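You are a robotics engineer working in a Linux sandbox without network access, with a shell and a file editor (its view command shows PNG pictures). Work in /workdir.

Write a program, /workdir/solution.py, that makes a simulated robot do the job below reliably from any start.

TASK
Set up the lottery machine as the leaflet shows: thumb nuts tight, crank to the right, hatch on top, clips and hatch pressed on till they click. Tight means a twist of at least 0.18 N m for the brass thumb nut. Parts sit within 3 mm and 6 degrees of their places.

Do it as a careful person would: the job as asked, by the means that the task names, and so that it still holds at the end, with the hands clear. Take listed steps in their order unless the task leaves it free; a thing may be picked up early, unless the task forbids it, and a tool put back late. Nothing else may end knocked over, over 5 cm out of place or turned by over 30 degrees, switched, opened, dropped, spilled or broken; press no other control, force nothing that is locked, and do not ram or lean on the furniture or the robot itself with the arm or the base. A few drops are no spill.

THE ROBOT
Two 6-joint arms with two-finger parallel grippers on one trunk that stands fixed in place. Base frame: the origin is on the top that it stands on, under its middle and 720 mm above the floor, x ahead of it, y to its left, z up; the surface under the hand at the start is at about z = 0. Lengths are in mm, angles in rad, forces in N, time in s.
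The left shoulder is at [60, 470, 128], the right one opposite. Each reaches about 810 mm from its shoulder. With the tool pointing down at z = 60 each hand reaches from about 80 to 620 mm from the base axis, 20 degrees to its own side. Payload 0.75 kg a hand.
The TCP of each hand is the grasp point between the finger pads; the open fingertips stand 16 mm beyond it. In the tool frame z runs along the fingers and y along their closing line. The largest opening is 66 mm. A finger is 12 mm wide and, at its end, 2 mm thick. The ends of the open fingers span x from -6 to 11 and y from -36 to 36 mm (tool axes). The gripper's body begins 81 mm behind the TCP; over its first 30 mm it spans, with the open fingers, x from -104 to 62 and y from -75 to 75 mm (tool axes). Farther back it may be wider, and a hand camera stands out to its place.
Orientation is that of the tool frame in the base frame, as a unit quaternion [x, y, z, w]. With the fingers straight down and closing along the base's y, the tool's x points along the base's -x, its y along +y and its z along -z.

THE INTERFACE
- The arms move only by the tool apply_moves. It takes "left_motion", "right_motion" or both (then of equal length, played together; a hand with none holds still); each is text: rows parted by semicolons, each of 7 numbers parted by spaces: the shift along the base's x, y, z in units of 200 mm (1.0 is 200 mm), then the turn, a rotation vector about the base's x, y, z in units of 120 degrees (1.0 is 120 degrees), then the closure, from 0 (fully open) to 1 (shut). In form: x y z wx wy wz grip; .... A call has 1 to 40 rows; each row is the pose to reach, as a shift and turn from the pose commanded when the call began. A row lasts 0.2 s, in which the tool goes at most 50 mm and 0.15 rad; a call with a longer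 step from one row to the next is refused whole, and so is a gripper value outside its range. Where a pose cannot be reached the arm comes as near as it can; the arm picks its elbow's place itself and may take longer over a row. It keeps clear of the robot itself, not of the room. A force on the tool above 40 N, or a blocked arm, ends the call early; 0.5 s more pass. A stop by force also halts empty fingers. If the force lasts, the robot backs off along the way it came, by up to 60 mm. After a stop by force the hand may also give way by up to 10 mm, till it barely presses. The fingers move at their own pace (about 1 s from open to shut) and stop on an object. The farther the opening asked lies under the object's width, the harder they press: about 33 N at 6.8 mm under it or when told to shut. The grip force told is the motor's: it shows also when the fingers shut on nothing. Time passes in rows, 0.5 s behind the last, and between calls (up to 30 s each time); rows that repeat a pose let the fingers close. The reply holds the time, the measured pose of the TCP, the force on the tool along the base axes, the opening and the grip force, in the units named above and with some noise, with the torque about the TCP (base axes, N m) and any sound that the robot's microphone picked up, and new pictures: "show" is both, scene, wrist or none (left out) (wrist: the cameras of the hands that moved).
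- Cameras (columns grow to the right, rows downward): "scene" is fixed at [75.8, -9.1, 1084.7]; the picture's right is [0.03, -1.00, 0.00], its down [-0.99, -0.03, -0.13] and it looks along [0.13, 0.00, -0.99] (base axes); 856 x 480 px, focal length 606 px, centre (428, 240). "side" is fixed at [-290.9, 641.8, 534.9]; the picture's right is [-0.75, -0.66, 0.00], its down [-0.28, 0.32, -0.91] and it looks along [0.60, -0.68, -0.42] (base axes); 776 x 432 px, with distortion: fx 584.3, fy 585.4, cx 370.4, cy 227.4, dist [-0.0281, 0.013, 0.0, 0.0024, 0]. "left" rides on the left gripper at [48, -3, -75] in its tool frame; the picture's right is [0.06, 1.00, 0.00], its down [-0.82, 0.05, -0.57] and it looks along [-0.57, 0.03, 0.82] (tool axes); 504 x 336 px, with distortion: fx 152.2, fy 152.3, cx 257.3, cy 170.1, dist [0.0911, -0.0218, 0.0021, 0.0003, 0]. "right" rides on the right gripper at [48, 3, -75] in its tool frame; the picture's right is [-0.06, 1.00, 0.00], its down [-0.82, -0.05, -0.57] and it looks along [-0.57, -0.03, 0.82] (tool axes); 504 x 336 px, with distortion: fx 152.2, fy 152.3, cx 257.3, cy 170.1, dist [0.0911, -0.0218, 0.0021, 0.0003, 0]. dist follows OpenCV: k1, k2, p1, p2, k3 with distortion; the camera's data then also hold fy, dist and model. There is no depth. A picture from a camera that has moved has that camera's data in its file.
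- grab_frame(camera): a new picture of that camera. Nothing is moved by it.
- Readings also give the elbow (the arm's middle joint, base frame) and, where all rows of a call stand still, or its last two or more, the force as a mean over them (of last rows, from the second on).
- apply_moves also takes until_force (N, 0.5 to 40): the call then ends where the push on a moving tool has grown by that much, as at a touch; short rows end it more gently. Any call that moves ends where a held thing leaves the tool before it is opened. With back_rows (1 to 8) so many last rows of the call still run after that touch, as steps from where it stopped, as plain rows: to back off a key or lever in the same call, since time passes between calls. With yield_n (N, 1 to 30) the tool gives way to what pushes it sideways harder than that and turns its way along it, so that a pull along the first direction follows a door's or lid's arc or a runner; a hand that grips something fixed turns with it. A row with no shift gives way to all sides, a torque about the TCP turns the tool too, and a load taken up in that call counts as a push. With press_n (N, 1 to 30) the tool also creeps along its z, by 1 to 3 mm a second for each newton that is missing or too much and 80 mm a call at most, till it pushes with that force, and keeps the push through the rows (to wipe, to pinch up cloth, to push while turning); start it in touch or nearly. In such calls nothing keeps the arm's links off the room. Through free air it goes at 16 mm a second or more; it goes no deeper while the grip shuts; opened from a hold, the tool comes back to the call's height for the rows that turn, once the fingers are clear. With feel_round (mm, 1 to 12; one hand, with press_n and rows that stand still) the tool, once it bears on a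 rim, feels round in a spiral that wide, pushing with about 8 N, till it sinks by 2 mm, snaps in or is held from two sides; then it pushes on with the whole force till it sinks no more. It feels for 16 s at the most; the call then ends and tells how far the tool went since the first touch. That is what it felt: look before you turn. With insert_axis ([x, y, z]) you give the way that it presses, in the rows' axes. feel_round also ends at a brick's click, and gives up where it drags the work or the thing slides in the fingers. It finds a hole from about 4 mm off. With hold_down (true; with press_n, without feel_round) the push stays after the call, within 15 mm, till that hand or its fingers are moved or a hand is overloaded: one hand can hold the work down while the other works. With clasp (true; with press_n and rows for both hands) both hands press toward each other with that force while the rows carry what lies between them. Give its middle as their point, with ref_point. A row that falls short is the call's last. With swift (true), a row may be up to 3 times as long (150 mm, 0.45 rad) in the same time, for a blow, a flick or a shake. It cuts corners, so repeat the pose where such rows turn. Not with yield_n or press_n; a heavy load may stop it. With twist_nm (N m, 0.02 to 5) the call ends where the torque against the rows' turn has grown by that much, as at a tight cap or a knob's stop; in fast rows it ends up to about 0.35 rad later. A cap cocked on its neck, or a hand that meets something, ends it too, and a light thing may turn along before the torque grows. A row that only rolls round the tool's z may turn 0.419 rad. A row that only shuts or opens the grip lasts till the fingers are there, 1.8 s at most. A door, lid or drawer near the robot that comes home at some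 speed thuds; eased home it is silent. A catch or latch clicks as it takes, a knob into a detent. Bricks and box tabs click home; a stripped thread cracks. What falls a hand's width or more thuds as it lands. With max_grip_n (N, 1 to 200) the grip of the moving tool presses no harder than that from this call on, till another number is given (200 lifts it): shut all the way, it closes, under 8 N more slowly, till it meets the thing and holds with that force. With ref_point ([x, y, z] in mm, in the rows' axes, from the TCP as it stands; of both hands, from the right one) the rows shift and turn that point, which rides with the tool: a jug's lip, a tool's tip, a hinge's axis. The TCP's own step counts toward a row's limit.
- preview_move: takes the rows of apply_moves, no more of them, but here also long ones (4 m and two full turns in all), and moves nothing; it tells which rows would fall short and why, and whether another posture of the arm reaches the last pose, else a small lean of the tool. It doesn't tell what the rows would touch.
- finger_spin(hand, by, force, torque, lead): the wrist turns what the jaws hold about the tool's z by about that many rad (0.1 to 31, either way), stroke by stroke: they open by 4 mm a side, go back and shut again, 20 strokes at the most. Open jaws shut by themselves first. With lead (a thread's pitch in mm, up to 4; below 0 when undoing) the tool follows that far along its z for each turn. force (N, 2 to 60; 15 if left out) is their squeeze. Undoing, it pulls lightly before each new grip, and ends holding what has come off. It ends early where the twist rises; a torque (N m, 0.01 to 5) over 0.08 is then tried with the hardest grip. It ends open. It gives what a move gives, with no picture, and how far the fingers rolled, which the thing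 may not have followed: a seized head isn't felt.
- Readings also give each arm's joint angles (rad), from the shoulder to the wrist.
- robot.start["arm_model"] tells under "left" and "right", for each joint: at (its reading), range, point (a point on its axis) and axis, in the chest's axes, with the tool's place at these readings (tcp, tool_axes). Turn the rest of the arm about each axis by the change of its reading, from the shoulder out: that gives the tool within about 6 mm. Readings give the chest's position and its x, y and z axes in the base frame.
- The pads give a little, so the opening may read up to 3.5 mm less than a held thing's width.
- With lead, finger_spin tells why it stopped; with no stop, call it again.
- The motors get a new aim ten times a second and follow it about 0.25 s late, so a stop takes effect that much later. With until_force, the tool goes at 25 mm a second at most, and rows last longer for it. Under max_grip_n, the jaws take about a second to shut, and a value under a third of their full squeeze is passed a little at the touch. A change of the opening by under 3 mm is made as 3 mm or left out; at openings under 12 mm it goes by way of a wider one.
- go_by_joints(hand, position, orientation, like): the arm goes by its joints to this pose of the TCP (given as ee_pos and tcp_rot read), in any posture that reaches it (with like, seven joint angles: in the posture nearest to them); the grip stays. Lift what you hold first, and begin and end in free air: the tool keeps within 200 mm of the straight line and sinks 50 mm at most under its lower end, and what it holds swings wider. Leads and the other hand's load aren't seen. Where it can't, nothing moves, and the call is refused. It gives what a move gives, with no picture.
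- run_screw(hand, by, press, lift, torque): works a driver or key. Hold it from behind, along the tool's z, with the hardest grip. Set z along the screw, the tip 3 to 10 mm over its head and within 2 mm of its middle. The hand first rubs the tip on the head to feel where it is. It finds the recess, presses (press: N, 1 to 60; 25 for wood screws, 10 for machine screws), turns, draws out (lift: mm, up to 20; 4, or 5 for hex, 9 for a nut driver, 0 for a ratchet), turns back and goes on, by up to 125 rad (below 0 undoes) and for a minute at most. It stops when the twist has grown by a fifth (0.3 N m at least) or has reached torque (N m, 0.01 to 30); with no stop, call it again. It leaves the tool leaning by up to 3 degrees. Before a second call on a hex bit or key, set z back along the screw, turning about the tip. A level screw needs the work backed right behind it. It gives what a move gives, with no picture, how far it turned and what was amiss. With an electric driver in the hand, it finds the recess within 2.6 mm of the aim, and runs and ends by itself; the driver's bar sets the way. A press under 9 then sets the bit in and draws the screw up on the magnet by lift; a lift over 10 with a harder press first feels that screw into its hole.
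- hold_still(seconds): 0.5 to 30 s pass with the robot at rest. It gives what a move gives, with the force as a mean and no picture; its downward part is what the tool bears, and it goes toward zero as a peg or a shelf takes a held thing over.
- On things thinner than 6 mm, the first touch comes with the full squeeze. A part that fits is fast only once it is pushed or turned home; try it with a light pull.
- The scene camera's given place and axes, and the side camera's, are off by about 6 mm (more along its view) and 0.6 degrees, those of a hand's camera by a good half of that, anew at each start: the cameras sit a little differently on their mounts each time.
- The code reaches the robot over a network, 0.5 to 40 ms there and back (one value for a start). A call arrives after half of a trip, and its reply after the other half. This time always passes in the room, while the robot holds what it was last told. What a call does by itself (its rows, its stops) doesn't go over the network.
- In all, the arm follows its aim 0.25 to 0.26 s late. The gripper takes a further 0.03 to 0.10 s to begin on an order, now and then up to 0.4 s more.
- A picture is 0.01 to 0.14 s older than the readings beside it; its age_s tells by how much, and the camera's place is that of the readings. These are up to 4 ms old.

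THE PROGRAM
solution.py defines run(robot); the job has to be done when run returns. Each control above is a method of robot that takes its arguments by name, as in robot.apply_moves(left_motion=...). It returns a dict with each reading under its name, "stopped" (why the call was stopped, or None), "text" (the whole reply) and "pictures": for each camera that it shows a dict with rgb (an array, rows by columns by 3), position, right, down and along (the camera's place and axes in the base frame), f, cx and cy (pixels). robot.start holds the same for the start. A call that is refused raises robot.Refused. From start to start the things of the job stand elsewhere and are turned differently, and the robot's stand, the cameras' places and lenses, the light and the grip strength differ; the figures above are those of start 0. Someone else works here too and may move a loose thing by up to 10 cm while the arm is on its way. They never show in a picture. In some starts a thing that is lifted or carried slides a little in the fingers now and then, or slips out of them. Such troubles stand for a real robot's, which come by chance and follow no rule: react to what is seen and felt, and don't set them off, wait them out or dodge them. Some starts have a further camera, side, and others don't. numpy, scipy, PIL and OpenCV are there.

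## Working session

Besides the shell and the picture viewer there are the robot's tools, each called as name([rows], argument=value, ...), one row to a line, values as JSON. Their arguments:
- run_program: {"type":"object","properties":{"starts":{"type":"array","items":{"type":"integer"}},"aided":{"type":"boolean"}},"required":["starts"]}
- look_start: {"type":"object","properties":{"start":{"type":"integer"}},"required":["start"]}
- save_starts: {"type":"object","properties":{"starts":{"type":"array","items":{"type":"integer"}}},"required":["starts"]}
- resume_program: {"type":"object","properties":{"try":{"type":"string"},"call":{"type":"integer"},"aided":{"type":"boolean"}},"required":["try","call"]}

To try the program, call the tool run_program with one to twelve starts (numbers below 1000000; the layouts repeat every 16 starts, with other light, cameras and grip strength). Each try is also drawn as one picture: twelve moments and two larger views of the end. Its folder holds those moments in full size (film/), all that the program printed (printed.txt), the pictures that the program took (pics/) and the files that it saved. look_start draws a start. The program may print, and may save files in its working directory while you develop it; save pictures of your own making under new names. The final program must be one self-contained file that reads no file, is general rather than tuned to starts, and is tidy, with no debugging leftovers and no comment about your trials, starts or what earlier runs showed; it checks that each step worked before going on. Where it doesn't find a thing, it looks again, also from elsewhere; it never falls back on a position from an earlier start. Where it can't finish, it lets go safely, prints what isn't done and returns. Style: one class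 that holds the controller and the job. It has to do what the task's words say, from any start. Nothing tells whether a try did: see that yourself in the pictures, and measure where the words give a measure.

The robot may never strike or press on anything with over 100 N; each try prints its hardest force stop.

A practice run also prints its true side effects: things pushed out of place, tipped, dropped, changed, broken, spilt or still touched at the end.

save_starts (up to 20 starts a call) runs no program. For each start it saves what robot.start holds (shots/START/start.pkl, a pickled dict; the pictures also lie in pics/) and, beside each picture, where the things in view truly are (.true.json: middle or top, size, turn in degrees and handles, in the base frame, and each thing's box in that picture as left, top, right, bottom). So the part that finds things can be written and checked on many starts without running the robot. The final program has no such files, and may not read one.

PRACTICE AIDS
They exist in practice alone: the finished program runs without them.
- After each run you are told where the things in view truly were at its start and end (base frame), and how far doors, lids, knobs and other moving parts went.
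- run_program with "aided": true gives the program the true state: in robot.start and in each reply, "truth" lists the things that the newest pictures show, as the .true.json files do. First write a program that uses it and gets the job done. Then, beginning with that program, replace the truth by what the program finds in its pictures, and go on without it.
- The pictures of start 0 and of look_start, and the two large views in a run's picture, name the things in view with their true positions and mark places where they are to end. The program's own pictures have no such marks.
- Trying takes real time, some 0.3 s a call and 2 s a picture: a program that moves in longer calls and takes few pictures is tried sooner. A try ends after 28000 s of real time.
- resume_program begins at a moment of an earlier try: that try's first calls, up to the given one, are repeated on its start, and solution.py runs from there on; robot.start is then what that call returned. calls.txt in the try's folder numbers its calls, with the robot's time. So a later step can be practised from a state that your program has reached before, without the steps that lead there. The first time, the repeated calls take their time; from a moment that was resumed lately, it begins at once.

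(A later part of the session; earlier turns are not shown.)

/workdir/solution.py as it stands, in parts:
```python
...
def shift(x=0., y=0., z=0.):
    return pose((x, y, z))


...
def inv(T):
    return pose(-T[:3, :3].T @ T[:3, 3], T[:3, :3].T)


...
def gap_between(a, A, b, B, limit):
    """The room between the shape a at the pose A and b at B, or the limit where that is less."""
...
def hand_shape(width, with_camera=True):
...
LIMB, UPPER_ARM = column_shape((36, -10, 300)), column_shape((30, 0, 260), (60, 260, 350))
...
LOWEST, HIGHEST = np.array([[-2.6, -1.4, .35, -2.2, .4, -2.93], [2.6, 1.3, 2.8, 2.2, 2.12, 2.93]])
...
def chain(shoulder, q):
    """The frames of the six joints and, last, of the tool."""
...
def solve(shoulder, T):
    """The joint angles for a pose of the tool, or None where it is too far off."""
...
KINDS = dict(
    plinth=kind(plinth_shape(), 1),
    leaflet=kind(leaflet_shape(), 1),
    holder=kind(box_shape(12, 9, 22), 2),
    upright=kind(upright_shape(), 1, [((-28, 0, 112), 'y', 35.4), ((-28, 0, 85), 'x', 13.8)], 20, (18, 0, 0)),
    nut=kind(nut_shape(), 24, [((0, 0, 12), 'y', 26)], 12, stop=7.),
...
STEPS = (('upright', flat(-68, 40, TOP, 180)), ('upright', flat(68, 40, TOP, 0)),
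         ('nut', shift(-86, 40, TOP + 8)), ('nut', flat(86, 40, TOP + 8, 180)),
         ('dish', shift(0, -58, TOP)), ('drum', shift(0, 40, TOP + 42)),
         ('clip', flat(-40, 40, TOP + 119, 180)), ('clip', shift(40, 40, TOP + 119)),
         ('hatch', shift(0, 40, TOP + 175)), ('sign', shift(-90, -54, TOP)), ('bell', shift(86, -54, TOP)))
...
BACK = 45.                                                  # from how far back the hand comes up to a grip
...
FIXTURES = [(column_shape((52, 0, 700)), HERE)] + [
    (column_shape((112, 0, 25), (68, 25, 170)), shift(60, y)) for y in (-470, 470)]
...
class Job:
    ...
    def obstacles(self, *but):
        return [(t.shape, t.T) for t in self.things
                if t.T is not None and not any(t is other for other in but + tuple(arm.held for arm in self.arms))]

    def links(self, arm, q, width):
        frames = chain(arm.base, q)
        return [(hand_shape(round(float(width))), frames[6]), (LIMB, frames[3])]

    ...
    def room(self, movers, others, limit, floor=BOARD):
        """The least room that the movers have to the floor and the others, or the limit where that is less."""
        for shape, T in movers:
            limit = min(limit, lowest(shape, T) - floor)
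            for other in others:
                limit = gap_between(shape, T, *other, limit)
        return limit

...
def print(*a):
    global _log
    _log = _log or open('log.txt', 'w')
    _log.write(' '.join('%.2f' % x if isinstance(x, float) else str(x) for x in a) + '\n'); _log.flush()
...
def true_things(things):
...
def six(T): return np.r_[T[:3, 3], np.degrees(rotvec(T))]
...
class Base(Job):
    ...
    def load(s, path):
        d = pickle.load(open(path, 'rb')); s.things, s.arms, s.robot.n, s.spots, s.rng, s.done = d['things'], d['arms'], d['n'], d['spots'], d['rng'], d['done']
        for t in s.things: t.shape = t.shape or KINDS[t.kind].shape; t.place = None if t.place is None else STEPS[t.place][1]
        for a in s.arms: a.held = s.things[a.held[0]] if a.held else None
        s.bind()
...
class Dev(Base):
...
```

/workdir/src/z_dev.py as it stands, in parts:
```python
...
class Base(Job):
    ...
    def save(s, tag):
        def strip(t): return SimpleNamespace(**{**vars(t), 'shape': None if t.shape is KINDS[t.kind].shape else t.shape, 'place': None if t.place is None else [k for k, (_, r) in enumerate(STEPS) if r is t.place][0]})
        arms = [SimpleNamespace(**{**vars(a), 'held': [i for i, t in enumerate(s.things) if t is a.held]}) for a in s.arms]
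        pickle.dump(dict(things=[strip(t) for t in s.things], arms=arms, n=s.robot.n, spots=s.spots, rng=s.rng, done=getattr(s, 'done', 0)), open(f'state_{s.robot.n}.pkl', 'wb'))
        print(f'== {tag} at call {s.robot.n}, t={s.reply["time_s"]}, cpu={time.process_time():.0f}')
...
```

```bash
cd /workdir; ls runs/033_start87/pics | grep -v json | head -60 | tr '\n' ' '; echo; sed -n 68,97p runs/033_start87/calls.txt | cut -c1-160; cat runs/033_start87/printed.txt | head -20
```

```text
000_left.png 000_right.png 000_scene.png 000_side.png 004_scene.png 007_left.png 009_left.png 012_left.png 015_left.png 017_left.png 020_left.png 022_left.png 025_scene.png 029_right.png 032_right.png 034_right.png 037_right.png 040_right.png 042_right.png 045_right.png 049_scene.png 050_scene.png 053_left.png 058_scene.png 061_left.png 064_left.png 068_right.png 072_left.png 076_right.png 080_left.png 084_right.png 088_left.png 092_right.png 094_scene.png 096_left.png 102_left.png 104_left.png 109_left.png 120_left.png 121_scene.png 125_right.png 131_right.png 133_right.png 139_right.png 150_right.png 151_scene.png 154_left.png 161_left.png 163_left.png 167_left.png 172_left.png 176_left.png 193_left.png 204_left.png 215_left.png 227_left.png 238_left.png 250_left.png 262_left.png 273_left.png 
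68 277.8 s apply_moves
69 278.5 s apply_moves
70 285.2 s apply_moves
71 285.2 s grab_frame
72 298.8 s apply_moves
73 299.5 s apply_moves
74 306.6 s apply_moves
75 308.5 s apply_moves
76 309.6 s apply_moves
77 311.3 s apply_moves
78 312.1 s apply_moves
79 316.9 s apply_moves
80 317.6 s apply_moves
81 318.9 s apply_moves
82 320.1 s apply_moves
83 321.2 s apply_moves
84 322.3 s apply_moves
85 323.0 s apply_moves
86 324.1 s apply_moves
87 325.3 s apply_moves
88 326.4 s apply_moves
89 328.1 s apply_moves
90 329.7 s apply_moves
91 331.2 s apply_moves
92 332.6 s apply_moves
93 333.5 s apply_moves
94 335.6 s apply_moves
95 336.3 s apply_moves
96 336.6 s grab_frame
97 350.6 s apply_moves
Traceback (most recent call last):
  File "solution.py", line 2015, in run
    s = Dev(robot); s.run(); s.report()
                    ~~~~~^^
  File "solution.py", line 1877, in run
    while work and self.persist(*work[0]):
                   ~~~~~~~~~~~~^^^^^^^^^^
  File "solution.py", line 2008, in persist
    r = super().persist(name, work); s.done += 1; s.save(name + (' done' if r else ' FAILED')); return r
  File "solution.py", line 1851, in persist
    work()
    ~~~~^^
  File "solution.py", line 1864, in step
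    self.mount(name, rel)
    ~~~~~~~~~~^^^^^^^^^^^
  File "solution.py", line 1672, in mount
```

```bash
cd /workdir/runs/033_start87/pics; python3 -c "
from PIL import Image
ims=[Image.open(f).crop((30,0,560,400)) for f in ('050_scene.png','094_scene.png','121_scene.png')]
w=[Image.open(f).rotate(180).resize((530,353)) for f in ('096_left.png','102_left.png','104_left.png')]
M=Image.new('RGB',(1590,753))
for k,i in enumerate(ims): M.paste(i,(530*k,0))
for k,i in enumerate(w): M.paste(i,(530*k,400))
M.save('/workdir/tmp/m.png')"
```

```text
(no output)
```

View /workdir/tmp/m.png

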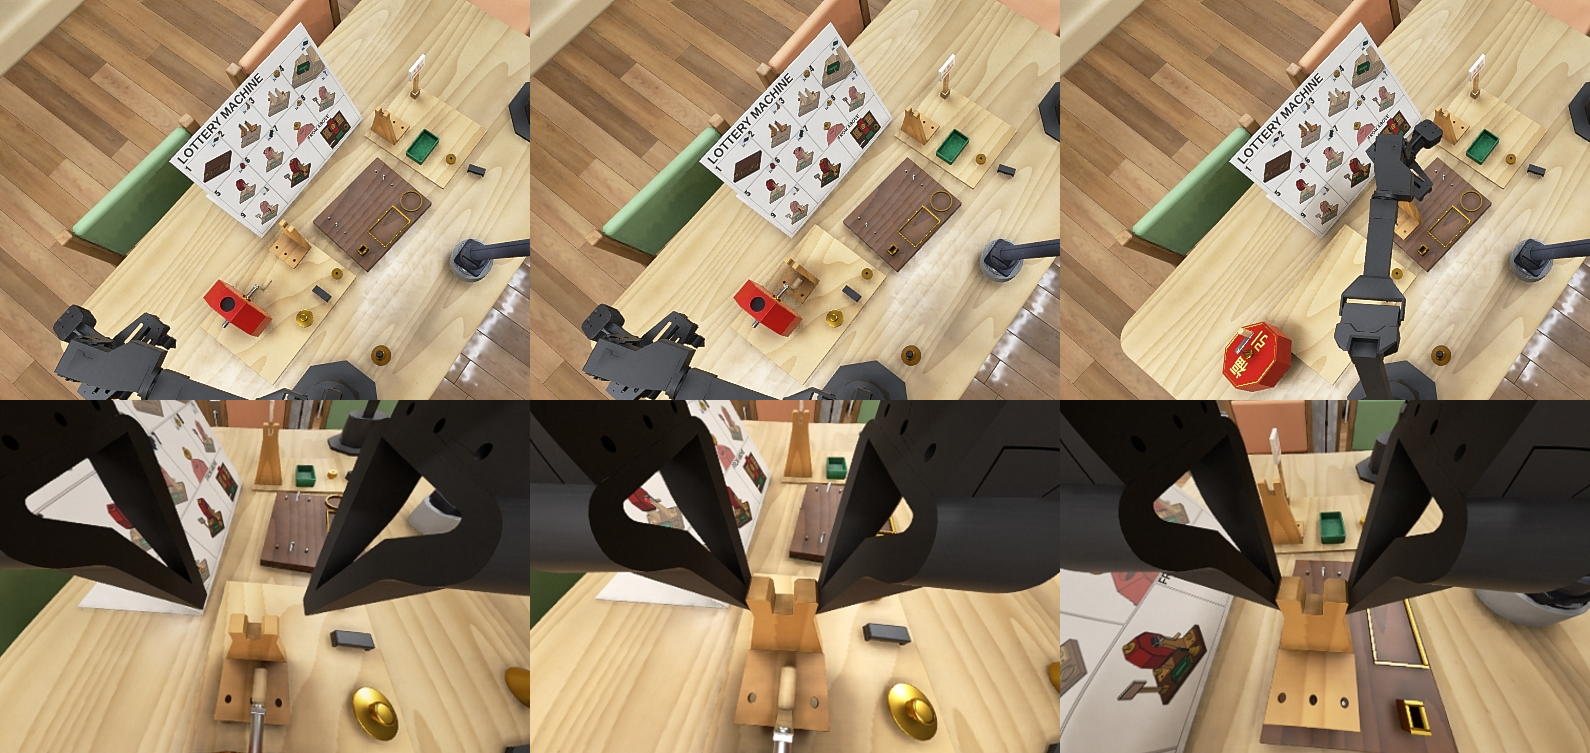

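```bash
cd /workdir; sed -n 412,426p runs/033_start84/calls.txt | cut -c1-260; grep -n 'spot 3 ' runs/033_start84/log.txt; cd tmp; python3 ../dev/vw.py 033_start84 m.png 2 1.6 - 0 417 424; ls ../runs/033_start84/film | tr '\n' ' '
```

```text
412 850.4 s apply_moves
413 850.9 s grab_frame
414 863.5 s apply_moves
415 868.7 s apply_moves
416 870.8 s apply_moves
417 871.6 s apply_moves
418 873.4 s apply_moves
419 875.4 s apply_moves
420 876.6 s apply_moves
421 878.0 s apply_moves
422 879.4 s apply_moves
423 881.1 s apply_moves
424 881.9 s apply_moves
425 897.9 s apply_moves
426 898.6 s apply_moves
1:   spot 3 plinth q 0.59 [291. -60.   0.  -0.  -0. -91.]
2:   spot 3 leaflet q 0.63 [553. -45.   0.   0.   0. -89.]
3:   spot 3 drum q 0.60 [355. 323.   8.   0.  -0. -89.]
4:   spot 3 dish q 0.63 [ 292. -285.    8.   -0.   -0.   94.]
5:   spot 3 hatch q 0.52 [233. 252.   8.  -0.   0.   0.]
6:   spot 3 nut q 0.60 [ 195. -298.   -0.   -0.    0.    0.]
7:   spot 3 nut q 0.63 [240. 121.   8.   0.  -0.   0.]
8:   spot 3 bell q 0.50 [192. 334.  15.  14. -13. -88.]
9:   spot 3 upright q 0.46 [375. 141.   8.  -0.  -0.  91.]
10:   spot 3 upright q 0.41 [ 379. -276.    8.   -0.    0.  -89.]
11:   spot 3 sign q 0.54 [ 386. -398.    8.    0.    0.   91.]
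12:   spot 3 clip q 0.64 [ 200. -386.    8.   -0.    0.   91.]
13:   spot 3 clip q 0.58 [239. 181.   8.   0.  -0.  91.]
00_0s.png 01_44s.png 02_101s.png 03_141s.png 04_197s.png 05_247s.png 06_336s.png 07_415s.png 08_554s.png 09_684s.png 10_851s.png 11_909s.png 
```

View /workdir/tmp/m.png

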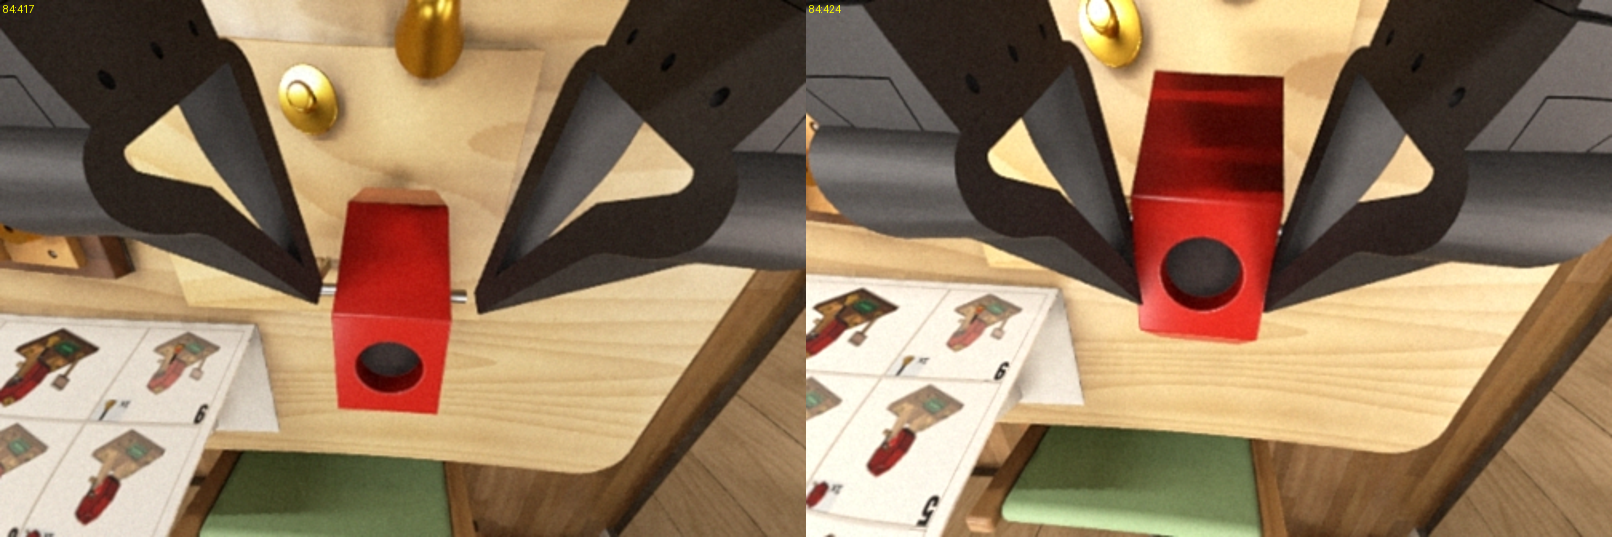

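```bash
cd /workdir/tmp; cat > t.py <<'E'
import sys; sys.path[:0]=['/workdir','/workdir/dev']
from solution import *
from builtins import print
d=pickle.load(open('/workdir/runs/033_start84/v_0417.pkl','rb'))
s=pickle.load(open('/workdir/runs/033_start84/state_412.pkl','rb'))
arm=s['arms'][0]
print([(k,six(T).round()) for k,T in d['things'] if k in('bell','hatch','drum')])
print([(t['name'],t['centre'],t['tilt']) for t in d['truth']])
B=[T for k,T in d['things'] if k=='bell'][0]
tt=[t for t in true_things(pickle.load(open('/workdir/runs/033_start84/v_0007.pkl','rb'))['truth']+d['truth']) if t.kind=='bell']
print(six(tt[0].T))
for z in (0,15,30,45):
    T=d['tool']@shift(z=z); q=solve(arm.base,T); fr=chain(arm.base,q)
    print(z,six(T).round(),[round(gap_between(sh,TT,KINDS['bell'].shape,b,50),1) for b in (B,tt[0].T) for sh,TT in ((hand_shape(66),T),(LIMB,fr[3]))], np.degrees(q).round())
E
python3 t.py
```

```text
[('drum', array([355., 323.,   8.,   0.,  -0., -89.])), ('hatch', array([233., 252.,   8.,  -0.,   0.,   0.])), ('bell', array([192., 334.,  16.,  15., -13., -90.]))]
[('lottery plinth', [295.0, -62.0, 23.0], 0), ('drum upright', [340.0, 3.0, 84.0], 0), ('drum upright', [331.0, -132.0, 85.0], 0), ('red lottery drum', [362.0, 299.0, 78.0], 0), ('green ball dish', [238.0, -58.0, 33.0], 0), ('prize sign', [385.0, -400.0, 78.0], 0), ('brass hand bell', [187.0, 335.0, 52.0], 18), ('brass thumb nut', [341.0, 21.0, 38.0], 0), ('black axle clip', [245.0, 180.0, 18.0], 0), ('brass thumb nut', [330.0, -151.0, 39.0], 0), ('black axle clip', [200.0, -385.0, 18.0], 0), ('gold drum hatch', [240.0, 250.0, 22.0], 0), ('large lottery parts board', [320.0, 255.0, 4.0], 0), ('small lottery parts board', [295.0, -325.0, 15.0], 0), ('lottery machine leaflet', [555.0, -50.0, 133.0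], 0)]
[187. 335.   5.   0.   0. 136.]
0 [ 306.  323.  151. -155.   -1.  -89.] [np.float64(6.0), 50, np.float64(21.6), 50] [-66. -14. 139.  75.  55.  66.]
15 [ 319.  324.  144. -155.   -1.  -89.] [np.float64(3.8), 50, np.float64(8.2), 50] [-62. -12. 139.  78.  52.  64.]
30 [ 332.  324.  136. -155.   -1.  -89.] [np.float64(3.8), 50, np.float64(-0.2), 50] [-58.  -9. 139.  82.  48.  62.]
45 [ 345.  324.  129. -155.   -1.  -89.] [np.float64(3.8), 50, np.float64(-1.2), 50] [-55.  -6. 139.  86.  46.  59.]
```

```bash
cd /workdir; cat src/c_vision.py | sed -n 1,275p
```

```text
# ---------------------------------------------------------------- pictures
def new_view(picture):
    """One picture with its camera; T is the camera's pose."""
    U, _, V = np.linalg.svd(np.c_[picture['right'], picture['down'], picture['along']])
    rgb = np.ascontiguousarray(picture['rgb'])
    return SimpleNamespace(
        rgb=rgb, tone=cv2.GaussianBlur(rgb.astype(np.float32), (0, 0), .6), size=np.array(rgb.shape[1::-1]),
        f=np.array([picture['f'], picture.get('fy', picture['f'])]), c=np.array([picture['cx'], picture['cy']]) - .45,
        dist=np.asarray(picture.get('dist', np.zeros(5)), float), T=pose(picture['position'], U @ V),
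        robot=[], load=[], from_afar=False, distances=None, tints=None)


def project(v, P):
    """Pixels of points given in the camera's frame."""
    q = P[..., :2] / np.maximum(P[..., 2:], 1e-3)
    x, y = q[..., 0], q[..., 1]
    k1, k2, p1, p2, k3 = v.dist
    r2 = np.minimum(x * x + y * y, 4.)
    k = 1 + r2 * (k1 + r2 * (k2 + r2 * k3))
    return np.stack([x * k + 2 * p1 * x * y + p2 * (r2 + 2 * x * x),
                     y * k + p1 * (r2 + 2 * y * y) + 2 * p2 * x * y], -1) * v.f + v.c


def in_sight(v, P, margin=3):
    uv = project(v, P)
    return (P[:, 2] > 5) & (uv > margin).all(1) & (uv < v.size - 1 - margin).all(1)


def sample(image, uv):
    flat_uv = uv.reshape(-1, 2).astype(np.float32)
    grid = np.vstack([flat_uv, np.zeros((-len(flat_uv) % 512 or 512, 2), np.float32)]).reshape(-1, 512, 2)
    got = cv2.remap(image, grid, None, cv2.INTER_LINEAR, borderMode=cv2.BORDER_REPLICATE)
    return got.reshape(grid.size // 2, -1)[:len(flat_uv)].reshape(*uv.shape[:-1], got.size * 2 // grid.size)


def visible_edges(v, shape, T, others):
    """The edge samples of a shape at T that this view shows past the others (shape, pose), and their lines."""
    C = inv(v.T) @ T
    P, D, keep, sharp = edges_from(shape, inv(C)[:3, 3])
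    keep &= in_sight(v, put(C, P))
    for s, B in [(shape, T)] + others:
        if keep.any():
            keep[keep] = ~hides(s, put(inv(B) @ T, sharp[keep]), put(inv(B), v.T[:3, 3]))
    seen = put(C, P[keep])
    uv = project(v, seen)
    J = np.stack([(project(v, seen + .01 * e) - uv) / .01 for e in np.eye(3)], -1)
    along = np.einsum('nij,nj->ni', J, D[keep] @ C[:3, :3].T)
    normal = unit(np.c_[-along[:, 1], along[:, 0]])
    return SimpleNamespace(seen=seen, uv=uv, normal=normal, slope=np.einsum('ni,nij->nj', normal, J),
                           weight=np.minimum(1, norm(along) * 1.2))


def seek(v, uv, normal, reach):
    """How far along each normal the nearest clear edge of the picture lies, and how clear it is."""
    steps = np.arange(-reach - 1.5, reach + 1.51, .5)
    line = uv[:, None] + steps[None, :, None] * normal[:, None]
    along = np.c_[normal[:, 1], -normal[:, 0]][:, None]
    profile = sum(sample(v.tone, line + k * along) for k in (-1, 0, 1)) / 3
    g = norm(profile[:, 2:] - profile[:, :-2])
    mid, steps = g[:, 1:-1], steps[2:-2]
    clear = mid ** 2 / (mid ** 2 + 12. ** 2) * ((mid >= g[:, :-2]) & (mid > g[:, 2:]))
    i, n = (clear * np.exp(-.5 * (steps / (reach * .6)) ** 2)).argmax(1), np.arange(len(uv))
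    a, b, c = g[n, i], g[n, i + 1], g[n, i + 2]
    return steps[i] + .5 * np.clip(.5 * (a - c) / np.minimum(a - 2 * b + c, -1e-6), -1, 1), clear[n, i]


def edge_distances(v):
    """For faint and for strong edges, and for eight directions: each pixel's distance from the nearest edge."""
    if v.distances is None:
        gx, gy = (cv2.Sobel(v.tone, cv2.CV_32F, *d, scale=1 / 8) for d in ((1, 0), (0, 1)))
        xx, yy, xy = (gx * gx).sum(2), (gy * gy).sum(2), (gx * gy).sum(2)
        angle = .5 * np.arctan2(2 * xy, xx - yy)
        size = np.sqrt(.5 * (xx + yy + np.hypot(xx - yy, 2 * xy)))
        grid = np.dstack(np.meshgrid(*[np.arange(n, dtype=np.float32) for n in v.size]))
        step = np.dstack([np.cos(angle), np.sin(angle)])
        crest = np.all([size >= cv2.remap(size, grid + k * step, None, cv2.INTER_LINEAR) for k in (-1, 1)], 0)
        v.distances = np.array([[cv2.distanceTransform(
            np.uint8(~(crest & (size > least) & (np.abs(wrap(angle - k * np.pi / 8, np.pi)) < .33))), cv2.DIST_L2, 3)
            for k in range(8)] for least in (7, 18)]).clip(0, 50)
    return v.distances


def search(v, lines, pivot, sigma, rng, count=1500, rounds=6):
    """Random search for the change about the pivot that lays the edge samples on the picture's edges."""
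    C = inv(v.T) @ pivot
    some = rng.permutation(len(lines.seen))[:200]
    P, normal, weight = put(inv(C), lines.seen[some]), lines.normal[some], lines.weight[some]
    bins = np.round(np.arctan2(normal[:, 1], normal[:, 0]) * 8 / np.pi).astype(int) % 8
    x = rng.normal(size=(count, 6))
    x[0] = 0
    for k in range(rounds):
        change = x * sigma
        moved = P @ Rotation.from_rotvec(change[:, 3:]).as_matrix().transpose(0, 2, 1) + change[:, None, :3]
        at = np.clip(project(v, put(C, moved)).round(), 0, v.size - 1).astype(int)
        width = 4 * .3 ** (k / (rounds - 1))
        near = (1 / (1 + (edge_distances(v)[:, bins, at[..., 1], at[..., 0]] / width) ** 2)).mean(0)
        best = x[np.argsort(.004 * (x ** 2).sum(1) - near @ weight / weight.sum())[:max(6, 40 >> k)]]
        x = best[rng.integers(len(best), size=count // 2)] + rng.normal(size=(count // 2, 6)) * .4 * .65 ** k
        x[:len(best)] = best
    return best[0] * sigma


def slopes(v, lines, pivot):
    """How each edge sample moves across its line as the body shifts along and turns about the pivot's axes."""
    C = inv(v.T) @ pivot
    g = lines.slope @ C[:3, :3]
    return np.c_[g, np.cross(put(inv(C), lines.seen), g)]


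def fit(v, shape, T, others, pivot, sigma, rng=None, reaches=(3, 2, 1.5, 1.5)):
    """Fits a shape, expected at T give or take sigma about the pivot, to the picture's edges.

    With rng, a coarse search goes first. The score is the share of the edges that were met."""
    x, relative = np.zeros(6), inv(pivot) @ T
    if rng is not None:
        lines = visible_edges(v, shape, T, others)
        if len(lines.seen) > 8:
            x = search(v, lines, pivot, sigma, rng)
    for reach in reaches:
        lines = visible_edges(v, shape, pivot @ screw(x) @ relative, others)
        J, (r, clear) = slopes(v, lines, pivot @ pose(x[:3])), seek(v, lines.uv, lines.normal, reach)
        step = np.zeros(6)
        for scale in np.array([.9, .6, .45, .4, .4]) * reach:
            W = clear * lines.weight / (1 + ((r - J @ step) / scale) ** 2) ** 2 / max(1, reach / 2) ** 2
            H = J.T @ (J * W[:, None])
            step = np.linalg.solve(H + np.diag(sigma ** -2.), J.T @ (W * r) - x / sigma ** 2)
        x = x + step
    met = (clear * lines.weight * np.exp(-.5 * ((r - J @ step) / .6) ** 2)).sum()
    count = lines.weight.sum()
    return SimpleNamespace(T=pivot @ screw(x) @ relative, change=x, H=H, count=count, score=met / (count + 5))


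# ---------------------------------------------------------------- finding things by colour and outline
# Middle and spread of each colour against the table's: redder, yellower and brighter (logarithms).
COLOURS = dict(table=((0, 0, -.03), (.025, .07, .14)), white=((0, -.2, -.02), (.04, .06, .14)),
               beech=((.06, .22, -.14), (.035, .1, .2)), walnut=((.15, -.05, -.54), (.04, .09, .16)),
               red=((.85, .08, -.28), (.3, .16, .2)), green=((-.85, .13, -.8), (.25, .1, .25)),
               brass=((-.16, .8, -.35), (.08, .24, .28)), black=((.02, -.15, -1.15), (.06, .17, .28)))
STILL_THERE, FOUND, SURE = .2, .3, .42                      # edge score times colour match that a thing needs


def on_level(v, uv, z):
    """Where the rays through these pixels come down to a height."""
    lens = np.array([[v.f[0], 0, v.c[0]], [0, v.f[1], v.c[1]], [0, 0, 1]])
    q = cv2.undistortPoints(np.array(uv, float).reshape(-1, 1, 2), lens, v.dist).reshape(-1, 2)
    rays = np.c_[q, np.ones(len(q))] @ v.T[:3, :3].T
    return v.T[:3, 3] + rays * max(v.T[2, 3] - z, 1) / np.maximum(-rays[:, 2:], .05)


def level_grid(v, z):
    """Every third pixel, and the places at a height that these show."""
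    u, w = np.meshgrid(*[np.arange(1, n, 3) for n in v.size])
    return u, w, on_level(v, np.dstack([u, w]), z)


def past(v, things, z):
    """An image of the pixels that look down to a height past all of these (shape, pose) pairs."""
    (u, _, P), eye = level_grid(v, z), v.T[:3, 3]
    rays, free = unit(P - eye), np.ones(len(P), bool)
    for shape, T in things:
        near = free & (norm(np.cross(rays, put(T, shape.middle) - eye)) < shape.radius)
        if near.any():
            free[near] = ~hides(shape, put(inv(T), P[near]), put(inv(T), eye))
    return cv2.resize(np.float32(free.reshape(u.shape)), v.size, interpolation=cv2.INTER_NEAREST)


def tints(v):
    """How likely each pixel shows each colour, and under 'open' whether it looks past the robot."""
    if v.tints is None:
        (u, w, P), free = level_grid(v, 0), past(v, v.robot + v.load, 0)
        table = v.tone[w, u].reshape(-1, 3)[(free[w, u].ravel() > 0) & (np.abs(P[:, :2] - (250, 0)) < (230, 560)).all(1)]
        table = table if len(table) > 50 else v.tone.reshape(-1, 3)
        table = table[np.argsort(table.sum(1))][int(.55 * len(table)):int(.85 * len(table))].mean(0) + 10
        r, g, b = np.log((v.tone + 10) / table).transpose(2, 0, 1)
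        x = np.dstack([r - g - .4 * (g - b), g - b, np.log((v.tone.max(2) + 10) / table.max())])
        odds = {name: (1 + (((x - middle) / sigma) ** 2).sum(2) / 8) ** -5.5 / np.prod(sigma)
                for name, (middle, sigma) in COLOURS.items()}
        total = sum(odds.values()) + odds['table'] + 1e-4
        if v.from_afar:                                     # what is dark and joins the robot is the robot
            patches = cv2.connectedComponents(np.uint8(odds['black'] > .5 * total))[1]
            free[np.isin(patches, patches[(free == 0) & (patches > 0)])] = 0
        v.tints = dict({name: np.float32(odds[name] / total * free) for name in odds}, open=free)
    return v.tints


def paint(v, shape, T):
    """The shape as the view would show it: the corner of a window in the picture, and the solid seen at each pixel."""
    C = inv(v.T) @ T
    outlines = [project(v, put(C, solid)).clip(-150, v.size + 150) for solid in shape.solids]
    corner = np.vstack(outlines).min(0).astype(int) - 8
    image = np.full((np.vstack(outlines).max(0).astype(int) + 9 - corner)[::-1], -1, np.int16)
    for k in np.argsort([-norm(put(C, solid.mean(0))) - 1e3 * (colour == 'walnut')
                         for solid, colour in zip(shape.solids, shape.colours)]):
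        cv2.fillConvexPoly(image, cv2.convexHull(np.int32((outlines[k] - corner) * 16)), int(k), shift=4)
    return corner, image


def window(image, corner, size):
    """A cut from the image, with zeros beyond its borders."""
    return cv2.warpAffine(image, np.c_[np.eye(2), -np.asarray(corner)], [int(n) for n in size], flags=cv2.INTER_NEAREST)


def unexplained(v, known):
    """The tints without what the known (shape, pose) pairs cover; things may lie on the plinth's slab."""
    slab = [pair for pair in known if pair[0].colours[0] == 'walnut']
    free = past(v, slab, TOP + 3) * past(v, [pair for pair in known if pair[0].colours[0] != 'walnut'], 0)
    free = cv2.erode(free, np.ones((3, 3)))
    return {name: tint * free for name, tint in tints(v).items()}


def match(v, maps, shape, T, reach=0):
    """How well the shape's colours fill its outline and end there, at the best shift within reach; and that shift."""
    corner, image = paint(v, shape, T)
    colours, body = np.array(shape.colours + [None])[image], np.uint8(image >= 0)
    rim = cv2.dilate(body, np.ones((11, 11))) > cv2.dilate(body, np.ones((3, 3)))
    parts = {name: colours == name for name in set(shape.colours) - {None}}

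    def total(name, mask):
        cut = window(maps[name], corner - reach, np.array(mask.shape[::-1]) + 2 * reach)
        return cv2.matchTemplate(cut, np.float32(mask), cv2.TM_CCORR)

    def share(hits, mask):
        return hits / np.maximum(total('open', mask), .35 * mask.sum() + 1)

    weights = {name: np.sqrt(mask.sum()) for name, mask in parts.items()}
    score = sum(share(total(name, mask), mask) * weights[name] for name, mask in parts.items()) / (sum(weights.values()) + 1e-6)
    score -= share(total(shape.colours[0], rim), rim)
    return score.max(), np.array(np.unravel_index(score.argmax(), score.shape)[::-1]) - reach


def blobs(v, maps, shape, near, within, count):
    """The pixels at which patches of the shape's main colour and size show."""
    main = shape.solids[0] if shape.colours[0] in ('white', 'walnut') else shape.corners
    size = np.sort(np.ptp(main, axis=0))[1:].mean() / 2
    x, y = np.meshgrid(np.arange(-80, 660, size / 5), np.arange(-660, 660, size / 5))
    P = put(inv(v.T), np.dstack([x, y, np.full(x.shape, main[:, 2].mean())]).reshape(-1, 3))
    uv = project(v, P).clip(-9, 9999)
    tint = (sample(cv2.blur(maps[shape.colours[0]], (3, 3)), uv)[:, 0] * in_sight(v, P)).reshape(x.shape)
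    blob = cv2.GaussianBlur(tint, (0, 0), 2.5) - .7 * cv2.GaussianBlur(tint, (0, 0), 7)
    peak = (blob == cv2.dilate(blob, np.ones((7, 7)))) & (blob > .07) & (np.hypot(x - near[0], y - near[1]) < within)
    peak &= x < 520 + size
    return uv[peak.ravel()][np.argsort(-blob[peak])[:count]]


def lowest(shape, T):
    return (shape.corners @ T[2, :3]).min() + T[2, 3]


def guesses(v, maps, kind, rests, pixels):
    """Poses of a part that rests so at one of these pixels, with how well their colours match; the best first."""
    shape, found = kind.shape, []
    for rest in rests:
        middle = put(rest, shape.centroid)
        for uv in pixels:
            at = on_level(v, uv, middle[2] + 6)[0]
            reach = int(min(60, .5 * shape.radius * v.f[0] / norm(at - v.T[:3, 3]))) + 2
            for yaw in range(0, 360 // len(kind.alike) if tilt_of(rest) < 1 else 360, 15):
                T = turn('z', yaw) @ pose(-middle) @ rest
                score, slip = match(v, maps, shape, pose(at) @ T, reach)
                found.append((score, pose(on_level(v, uv + slip, at[2])[0]) @ T))
    return sorted(found, key=lambda guess: -guess[0])


def resting_poses(shape, alike):
    """The ways in which a shape can lie on a level top, the upright one first."""
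    planes, ups = ConvexHull(shape.corners).equations, [np.array([0, 0, 1.])]
    for plane in planes:
        foot = shape.centroid - (plane[:3] @ shape.centroid + plane[3]) * plane[:3]
        if (planes[:, :3] @ foot + planes[:, 3]).max() < 1e-3 and all(-plane[:3] @ put(A, up) < .97 for A in alike for up in ups):
            ups.append(-plane[:3])
    turns = [screw(np.r_[0, 0, 0, rotation_onto(up, (0, 0, 1))]) for up in ups]
    turns += [turn('x', 17)] * (len(alike) > 2)             # a round thing on a board's edge
    return [shift(z=-lowest(shape, T)) @ T for T in turns]
```

```bash
cd /workdir; sed -n '/plan dish \[ 266/,$p' runs/033_start87/log.txt | sed -E "s/\[\('.*$//; s/  +/ /g" | cut -c1-170; cd tmp; python3 ../dev/vw.py 033_start87 m.png 4 1.4 110,50,410,310 1 507 514 531 552
```

```text
 plan dish [ 266. -174. -0. -0. -0. 90.] right lean 0 cost 3.3 final 0.6s
 spot 505 dish q 0.59 by [-0.7 3.5 9.2 -0. -0. 0.1]
 spot 507 dish q 0.61 by [-0. 0.2 0. -0. 0. 0. ]
 see 514 dish* score 0.64 n 164 change [ 0. 0.6 -0.3 -0.1 0. -0. ]
dish: the grip does not suit
 RECOVER dish 514
 see 519 dish* score 0.52 n 164 change [ 0.3 0.1 5.6 -0. 1.2 -0.1]
 call 520 stopped: stopped in row 20 (right hand): the held thing left the tool; the commanded pose is now th
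dish: the right hand did not get through
 RECOVER dish 520
 spot 524 dish q 0.55 by [-23.8 31.9 -10.3 163.3 11.1 24.8]
 spot 524 bell q 0.00 by [0. 0. 0. 0. 0. 0.]
 spot 526 dish q 0.51 by [-0.3 4.3 7.9 -0. 0. -0.8]
 recovered 527 
 spot 528 bell q 0.00 by [0. 0. 0. 0. 0. 0.]
 plan dish [ 416. -101. 30. 139. -115. 0.] left lean 45 cost 3.0 STOPOVER [362. 321. 51. -47. -81. -47.] 2.2s
 spot 531 dish q 0.47 by [ 0.1 -0.4 -0.9 -9. -0.1 -1.2]
 see 538 dish* score 0.53 n 94 change [-0.8 0.8 -0. -0.2 0.1 -0.1]
 see 541 dish* score 0.46 n 97 change [ 2. -0.9 -0.2 -0. 0.4 0. ]
 plan dish [362. 322. 53. -47. -81. -47.] left lean 30 cost 3.9 final 0.6s
 spot 552 dish q 0.35 by [-1.6 -0.6 -2.5 -0. -0.2 -0.7]
 see 557 dish* score 0.40 n 164 change [-1.1 0.2 -0.4 -0.4 0.1 0.3]
 see 560 dish* score 0.37 n 168 change [ 0.1 -1.1 -3.4 0. 0.3 -0.2]
 see 560 plinth score 0.72 n 416 change [ 1.7 -0.3 0.5 -0.3 0. -0.3]
 see 562 dish* score 0.40 n 167 change [ 1.6 -0.6 -1.2 -0.1 0.3 0. ]
 see 562 plinth score 0.72 n 327 change [-0.1 -0.1 0.2 -0.4 -0.1 0.1]
 see 567 dish* score 0.41 n 167 change [-0. -0. 0. -0.1 -0.1 -0.1]
 see 567 plinth score 0.73 n 312 change [-0.1 0.2 0.5 -0.3 0.1 -0. ]
 see 572 dish* score 0.37 n 166 change [ 0.1 -0.1 -0.1 -0.1 -0.5 0.1]
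 see 572 plinth score 0.71 n 303 change [ 0. 0.1 0.5 -0.3 -0. 0.2]
 see 577 dish* score 0.39 n 166 change [ 0.1 -0. -0. 0. -0. 0. ]
 see 577 plinth score 0.72 n 320 change [-0.1 0.1 0.2 -0.3 -0. -0.1]
 down 582 [ 0.4 -1.9 4.8] F [-5.7 15.6 0.5] w 51.3
```

View /workdir/tmp/m.png

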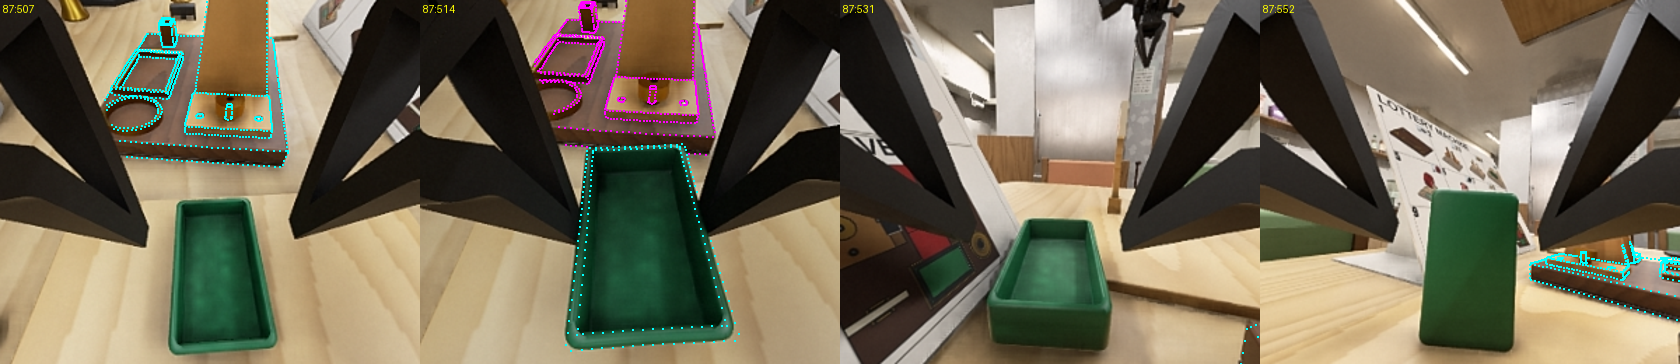

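```bash
cd /workdir; grep -l 'left the tool' runs/*/log.txt runs/*/printed.txt 2>/dev/null; echo; for r in runs/03[01]_* runs/033_* runs/02[6-9]_*; do [ -f $r/log.txt ] && echo "$r $(grep -c '^==' $r/log.txt) $(grep -E '^[a-z]+: |left the tool|thud' $r/log.txt | cut -c1-50 | sed 's/ the / /g' | uniq -c | sed -E 's/ +/ /g' | head -6 | tr '\n' '|')"; done
```

```text
runs/033_start87/log.txt

runs/030_start48 0  1 call 783 ['heard: pop, pop, thud']|
runs/031_start65 17  1 clip: there is no way to bring clip to its pla| 2 sign: sign does not sit in its place|
runs/031_start66 17  1 clip: there is no way to bring clip to its pla|
runs/031_start67 17 
runs/031_start68 10  1 clip: clip does not sit in its place| 8 clip: left hand did not get through|
runs/031_start69 17  1 clip: machine is not where it was| 2 drum: drum cannot be gripped as planned|
runs/031_start70 11  7 upright: upright is not where it was| 1 clip: clip does not sit in its place| 5 clip: clip is not where it was| 4 clip: there is no way to bring clip to its pla|
runs/031_start71 17  1 clip: clip is not where it was| 2 clip: machine is not where it was| 2 drum: drum cannot be gripped as planned|
runs/031_start72 17  1 sign: sign is not where it was|
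runs/031_start74 10  4 clip: machine is not where it was| 1 clip: clip does not sit in its place| 2 clip: left hand was stopped| 1 call 890 ['heard: thud']| 1 clip: clip does not sit in its place| 1 clip: clip is not where it was|
runs/031_start77 11  9 clip: clip is not where it was|
runs/031_start78 17  1 clip: clip cannot be gripped as planned| 1 clip: clip does not sit in hand|
runs/031_start79 11  1 nut: right hand was stopped| 2 nut: nut does not go in| 1 drum: drum cannot be gripped as planned| 2 clip: machine is not where it was| 1 clip: clip does not sit in its place| 7 clip: there is no way to bring clip to its pla|
runs/033_start80 8 
runs/033_start83 8 
runs/033_start84 6 
runs/033_start86 1 
runs/033_start87 5  1 upright: upright is not where it was| 1 dish: grip does not suit| 1 call 520 stopped: stopped in row 20 (right hand| 1 dish: right hand did not get through|
runs/033_start89 3 
runs/033_start90 4 
runs/033_start91 3 
runs/033_start92 3 
runs/033_start93 3 
runs/033_start94 8 
runs/033_start95 4 
runs/026_start33 1 
runs/026_start35 1 
runs/026_start38 1 
runs/026_start39 1 
runs/026_start42 1 
runs/026_start46 1 
runs/028_start48 14 
runs/028_start49 7  9 drum: left hand did not get through|
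runs/028_start54 4  9 nut: there is no way to bring nut to its place|
runs/029_start48 1 
```

```bash
cd /workdir/tmp; cat ../dev/fake.py; cat > t.py <<'E'
import sys; sys.path[:0]=['/workdir','/workdir/dev']
from solution import *
from builtins import print
d=pickle.load(open('/workdir/runs/033_start87/v_0514.pkl','rb'))
class R:
    start=pickle.load(open('/workdir/shots/7/start.pkl','rb')); Refused=KeyError
s=Dev(R()); s.load('/workdir/runs/033_start87/state_502.pkl')
arm=s.arms[1]; part=[t for t in s.things if t.kind=='dish'][0]; arm.held=part
place=s.plinth.T@STEPS[4][1]; grip=inv(d['held'][1]); print(six(grip))
for A in KINDS['dish'].alike:
    tool=place@A@grip
    for stop in [tool, tool @ shift(z=-20), tool @ shift(z=-BACK), shift(z=19) @ tool]:
        q=solve(arm.base,stop); print(np.degrees(q-arm.zero).round(1), s.room(s.links(arm,q,63),s.obstacles(part)+FIXTURES,9,7))
print(np.degrees(LOWEST),np.degrees(HIGHEST))
E
python3 t.py
```

```text
"""kinematic stand-in for the robot: checks that code runs, no physics, blank pictures"""
import pickle, json, numpy as np, sys
sys.path.insert(0,'/workdir')
from scipy.spatial.transform import Rotation
class Fake:
    class Refused(Exception): pass
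    def __init__(s, st):
        s.start=pickle.load(open(f'/workdir/shots/{st}/start.pkl','rb'))
        s.start['truth']=json.load(open(f'/workdir/shots/{st}/pics/000_scene.true.json'))['things']
        s.r=dict(s.start); s.r.pop('arm_model'); s.r['text']=''; s.rows=0; s.calls=0
    def apply_moves(s, **kw):
        s.calls+=1
        for h in ('left','right'):
            if h+'_motion' in kw:
                R=np.array([[float(x) for x in r.split()] for r in kw[h+'_motion'].split(';')]); assert len(R)<=40; s.rows+=len(R)
                P=np.vstack([np.zeros(3),R[:,:3]*200]); Q=Rotation.from_rotvec(np.vstack([np.zeros(3),R[:,3:6]*np.radians(120)]))
                assert np.linalg.norm(np.diff(P,axis=0),axis=1).max()<=50 and (Q[1:]*Q[:-1].inv()).magnitude().max()<=.15
                s.r[h+'_ee_pos']=np.array(s.r[h+'_ee_pos'])+P[-1]; s.r[h+'_tcp_rot']=(Q[-1]*Rotation.from_quat(s.r[h+'_tcp_rot'])).as_quat()
                s.r[h+'_grip_width']=66*(1-R[-1,6])
        return dict(s.r)
    def grab_frame(s, **kw): return dict(s.r)
    def preview_move(s, **kw): return dict(text='')
[   1.7     0.75   23.99    0.54 -179.75   -0.23]
[ 74.   55.4  45.3  -0.3  79.2 172.3] 0.6486999190061518
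[ 74.   54.5  43.1  -0.3  82.3 172.3] 8.28770327693952
[ 74.   53.9  39.5  -0.3  86.6 172.3] 9
[ 74.   54.6  43.2  -0.3  82.2 172.3] 8.275601481451709
[74.1 56.7 42.9 -0.  80.9 -7.6] 0.6486999190061411
[74.1 56.  40.4 -0.  84.1 -7.6] 7.382326614796437
[74.1 55.5 36.5 -0.  88.5 -7.6] 9
[74.1 56.  40.6 -0.  83.9 -7.6] 7.562894953528573
[-148.97  -80.21   20.05 -126.05   22.92 -167.88] [148.97  74.48 160.43 126.05 121.47 167.88]
```

```bash
cd /workdir; sed -n '/plan nut \[ 186/,/== nut done at call 502/p' runs/033_start87/log.txt | sed -E "s/\[\(\[.*\], ([-0-9.]+)\)\]/yaw \1/; s/  +/ /g" | grep -v 'see .* plinth' | cut -c1-110 | awk 'NR<50 || NR>118'
```

```text
 plan nut [ 186. -188. -0. -0. 0. -0.] right lean 0 cost 2.3 final 0.3s
 spot 287 nut q 0.61 by [-0.1 2.6 8.2 0. -0. 0. ]
 see 294 nut* score 0.71 n 57 change [ 0. -0.2 -0.3 0. 0.4 0. ]
 see 296 nut* score 0.62 n 57 change [ 0. -0.1 -0.1 0. -0.2 0. ]
 see 301 nut* score 0.61 n 56 change [-0.1 0.1 0.1 0. 0.1 -0. ]
 down 306 [0.5 0.6 9. ] F [1.1 2.1 4.3] w 24.4
 roll 307 -22 twist 0.12 [ -17.9 -172.2 7.7] w 24.4 27.7
 see 310 nut score 0.67 n 75 change [-0.1 0.6 -0.8 -0.2 -0.3 0. ]
 nut 313 up 6.2 miss 2.9 yaw -103.0
 roll 314 0 twist 0.13 [0.4 0.5 2.8] w 24.6 11.0
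 roll 315 0 twist 0.03 [0.7 0.4 2.9] w 32.5 0.1
 roll 316 0 twist 0.13 [-0.1 -0.2 3. ] w 24.4 10.8
 roll 317 0 twist 0.15 [0.2 0.4 3. ] w 32.5 0.1
 roll 318 0 twist 0.14 [0.3 0.5 2.9] w 24.6 11.6
 roll 319 0 twist 0.13 [-0.1 -0.1 3.2] w 32.5 0.0
 roll 320 0 twist 0.14 [0.4 0.7 2.9] w 24.6 11.3
 roll 321 0 twist 0.10 [-0.7 1. 3. ] w 32.5 0.1
 roll 322 0 twist 0.15 [0.1 0.3 2.8] w 24.4 11.0
 roll 323 0 twist 0.14 [0.4 1.1 2.9] w 32.5 0.2
 roll 324 0 twist 0.10 [-0. -0.1 2.9] w 24.4 11.4
 roll 325 0 twist 0.15 [0.2 0.7 3.1] w 32.5 0.1
 roll 326 0 twist 0.16 [0.2 0.8 3.1] w 24.6 11.1
 roll 327 0 twist 0.04 [-0.3 -0.3 3.3] w 32.5 0.0
 see 329 nut score 0.64 n 74 change [-0.3 -0.4 -0.8 0.8 -0.2 0. ]
 nut 332 up 5.3 miss 3.2 yaw -50.0
 roll 333 0 twist 0.15 [0.1 0.5 2.7] w 24.4 10.8
 roll 334 0 twist 0.18 [-0.1 0. 2.9] w 24.4 10.8
 roll 335 0 twist 0.17 [0.4 1.1 3.4] w 24.6 11.1
 roll 336 0 twist 0.12 [0.6 1.3 3.1] w 24.6 10.9
 roll 337 0 twist 0.07 [0.1 0.5 3.2] w 24.4 10.8
 roll 338 0 twist 0.15 [-0.1 0.3 3.4] w 24.4 11.5
 roll 339 0 twist 0.14 [0.8 1.2 3.1] w 24.6 11.4
 see 341 nut score 0.64 n 74 change [-0.1 -0.1 -0.8 0.2 -0. -0. ]
 see 345 nut score 0.65 n 74 change [ 0.1 -0.2 0. 0. 0.1 -0. ]
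 see 349 nut score 0.64 n 74 change [ 0. -0. 0.2 -0.2 0. -0. ]
 nut 352 up 4.7 miss 4.6 yaw -5.0
 roll 353 0 twist 0.15 [1.3 2.4 4.6] w 24.4 11.8
 see 355 nut score 0.65 n 74 change [-0.3 -0.1 -0.7 0.2 -0.2 -0. ]
 see 359 nut score 0.63 n 74 change [ 0.1 -0.1 0.1 -0.1 0. -0. ]
 see 363 nut score 0.61 n 74 change [-0. 0. -0.2 0. 0. -0. ]
 nut 366 up 4.0 miss 5.0 yaw -49.0
 roll 367 0 twist 0.16 [1.5 3.2 5.4] w 26.1 16.6
 see 369 nut score 0.66 n 74 change [-0. 0.2 0. 0. 0. -0. ]
 see 373 nut score 0.67 n 74 change [ 0.1 -0. 0.2 -0. -0.1 -0. ]
 see 377 nut score 0.66 n 74 change [ 0.1 -0. -0.2 -0.1 -0.1 -0. ]
 nut 380 up 4.0 miss 5.2 yaw -76.0
 roll 381 0 twist 0.48 [-1.2 -2.6 -2.4] w 24.4 12.4
 see 383 nut score 0.61 n 75 change [ 0.1 0.4 -0.2 -0.4 -0.1 -0. ]
 nut 386 up 3.8 miss 3.8 yaw -97.0
 roll 492 2.20 twist 0.11 [-0.1 -0.6 -0. ] w 24.1 27.9
 roll 493 2.20 twist 0.15 [-0.1 -0.6 -0. ] w 24.1 28.0
 roll 494 2.20 twist 0.09 [-0.3 -0.7 -0. ] w 24.1 28.0
 roll 495 2.20 twist 0.16 [-0.3 -0.7 -0. ] w 24.1 27.7
 roll 496 2.20 twist 0.36 [-0.5 -0.6 -0. ] w 24.1 28.0
 roll 497 0.70 twist 0.42 [-0.4 -0.6 -0. ] w 24.1 28.3
 roll 498 0.70 twist 0.50 [-0.5 -0.6 -0. ] w 24.1 28.0
 roll 499 -1 twist -0.00 [-1.8 -0.2 -0.1] w 34.2 0.0
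 TIGHT running 0.15
== nut done at call 502, t=999.1, cpu=125
```

```bash
cd /workdir/runs/033_start87; ls film; grep -E '^(306|329|349|377|383|427) ' calls.txt; cd /workdir/tmp; python3 ../dev/vw.py 033_start87 m.png 3 1.05 - 1 301 349 377 383 033_start83:$(grep -m2 -E '^  nut ' ../runs/033_start83/log.txt >/dev/null; grep -E 'see [0-9]+ nut score' ../runs/033_start83/log.txt | tail -3 | head -1 | awk '{print $2}') 480
```

```text
00_0s.png
01_50s.png
02_117s.png
03_156s.png
04_231s.png
05_337s.png
06_507s.png
07_664s.png
08_819s.png
09_960s.png
10_1068s.png
11_1195s.png
306 707.1 s apply_moves
329 746.1 s apply_moves
349 781.0 s apply_moves
377 813.3 s apply_moves
383 821.0 s apply_moves
427 887.6 s apply_movesTraceback (most recent call last):
  File "/workdir/tmp/../dev/vw.py", line 11, in <module>
    d=pickle.load(open(f'/workdir/runs/{r}/v_{int(c):04d}.pkl','rb')); v=new_view(d['picture']); v.T=d['T']
                  ~~~~^^^^^^^^^^^^^^^^^^^^^^^^^^^^^^^^^^^^^^^^^^^^^^
FileNotFoundError: [Errno 2] No such file or directory: '/workdir/runs/033_start87/v_0480.pkl'
```

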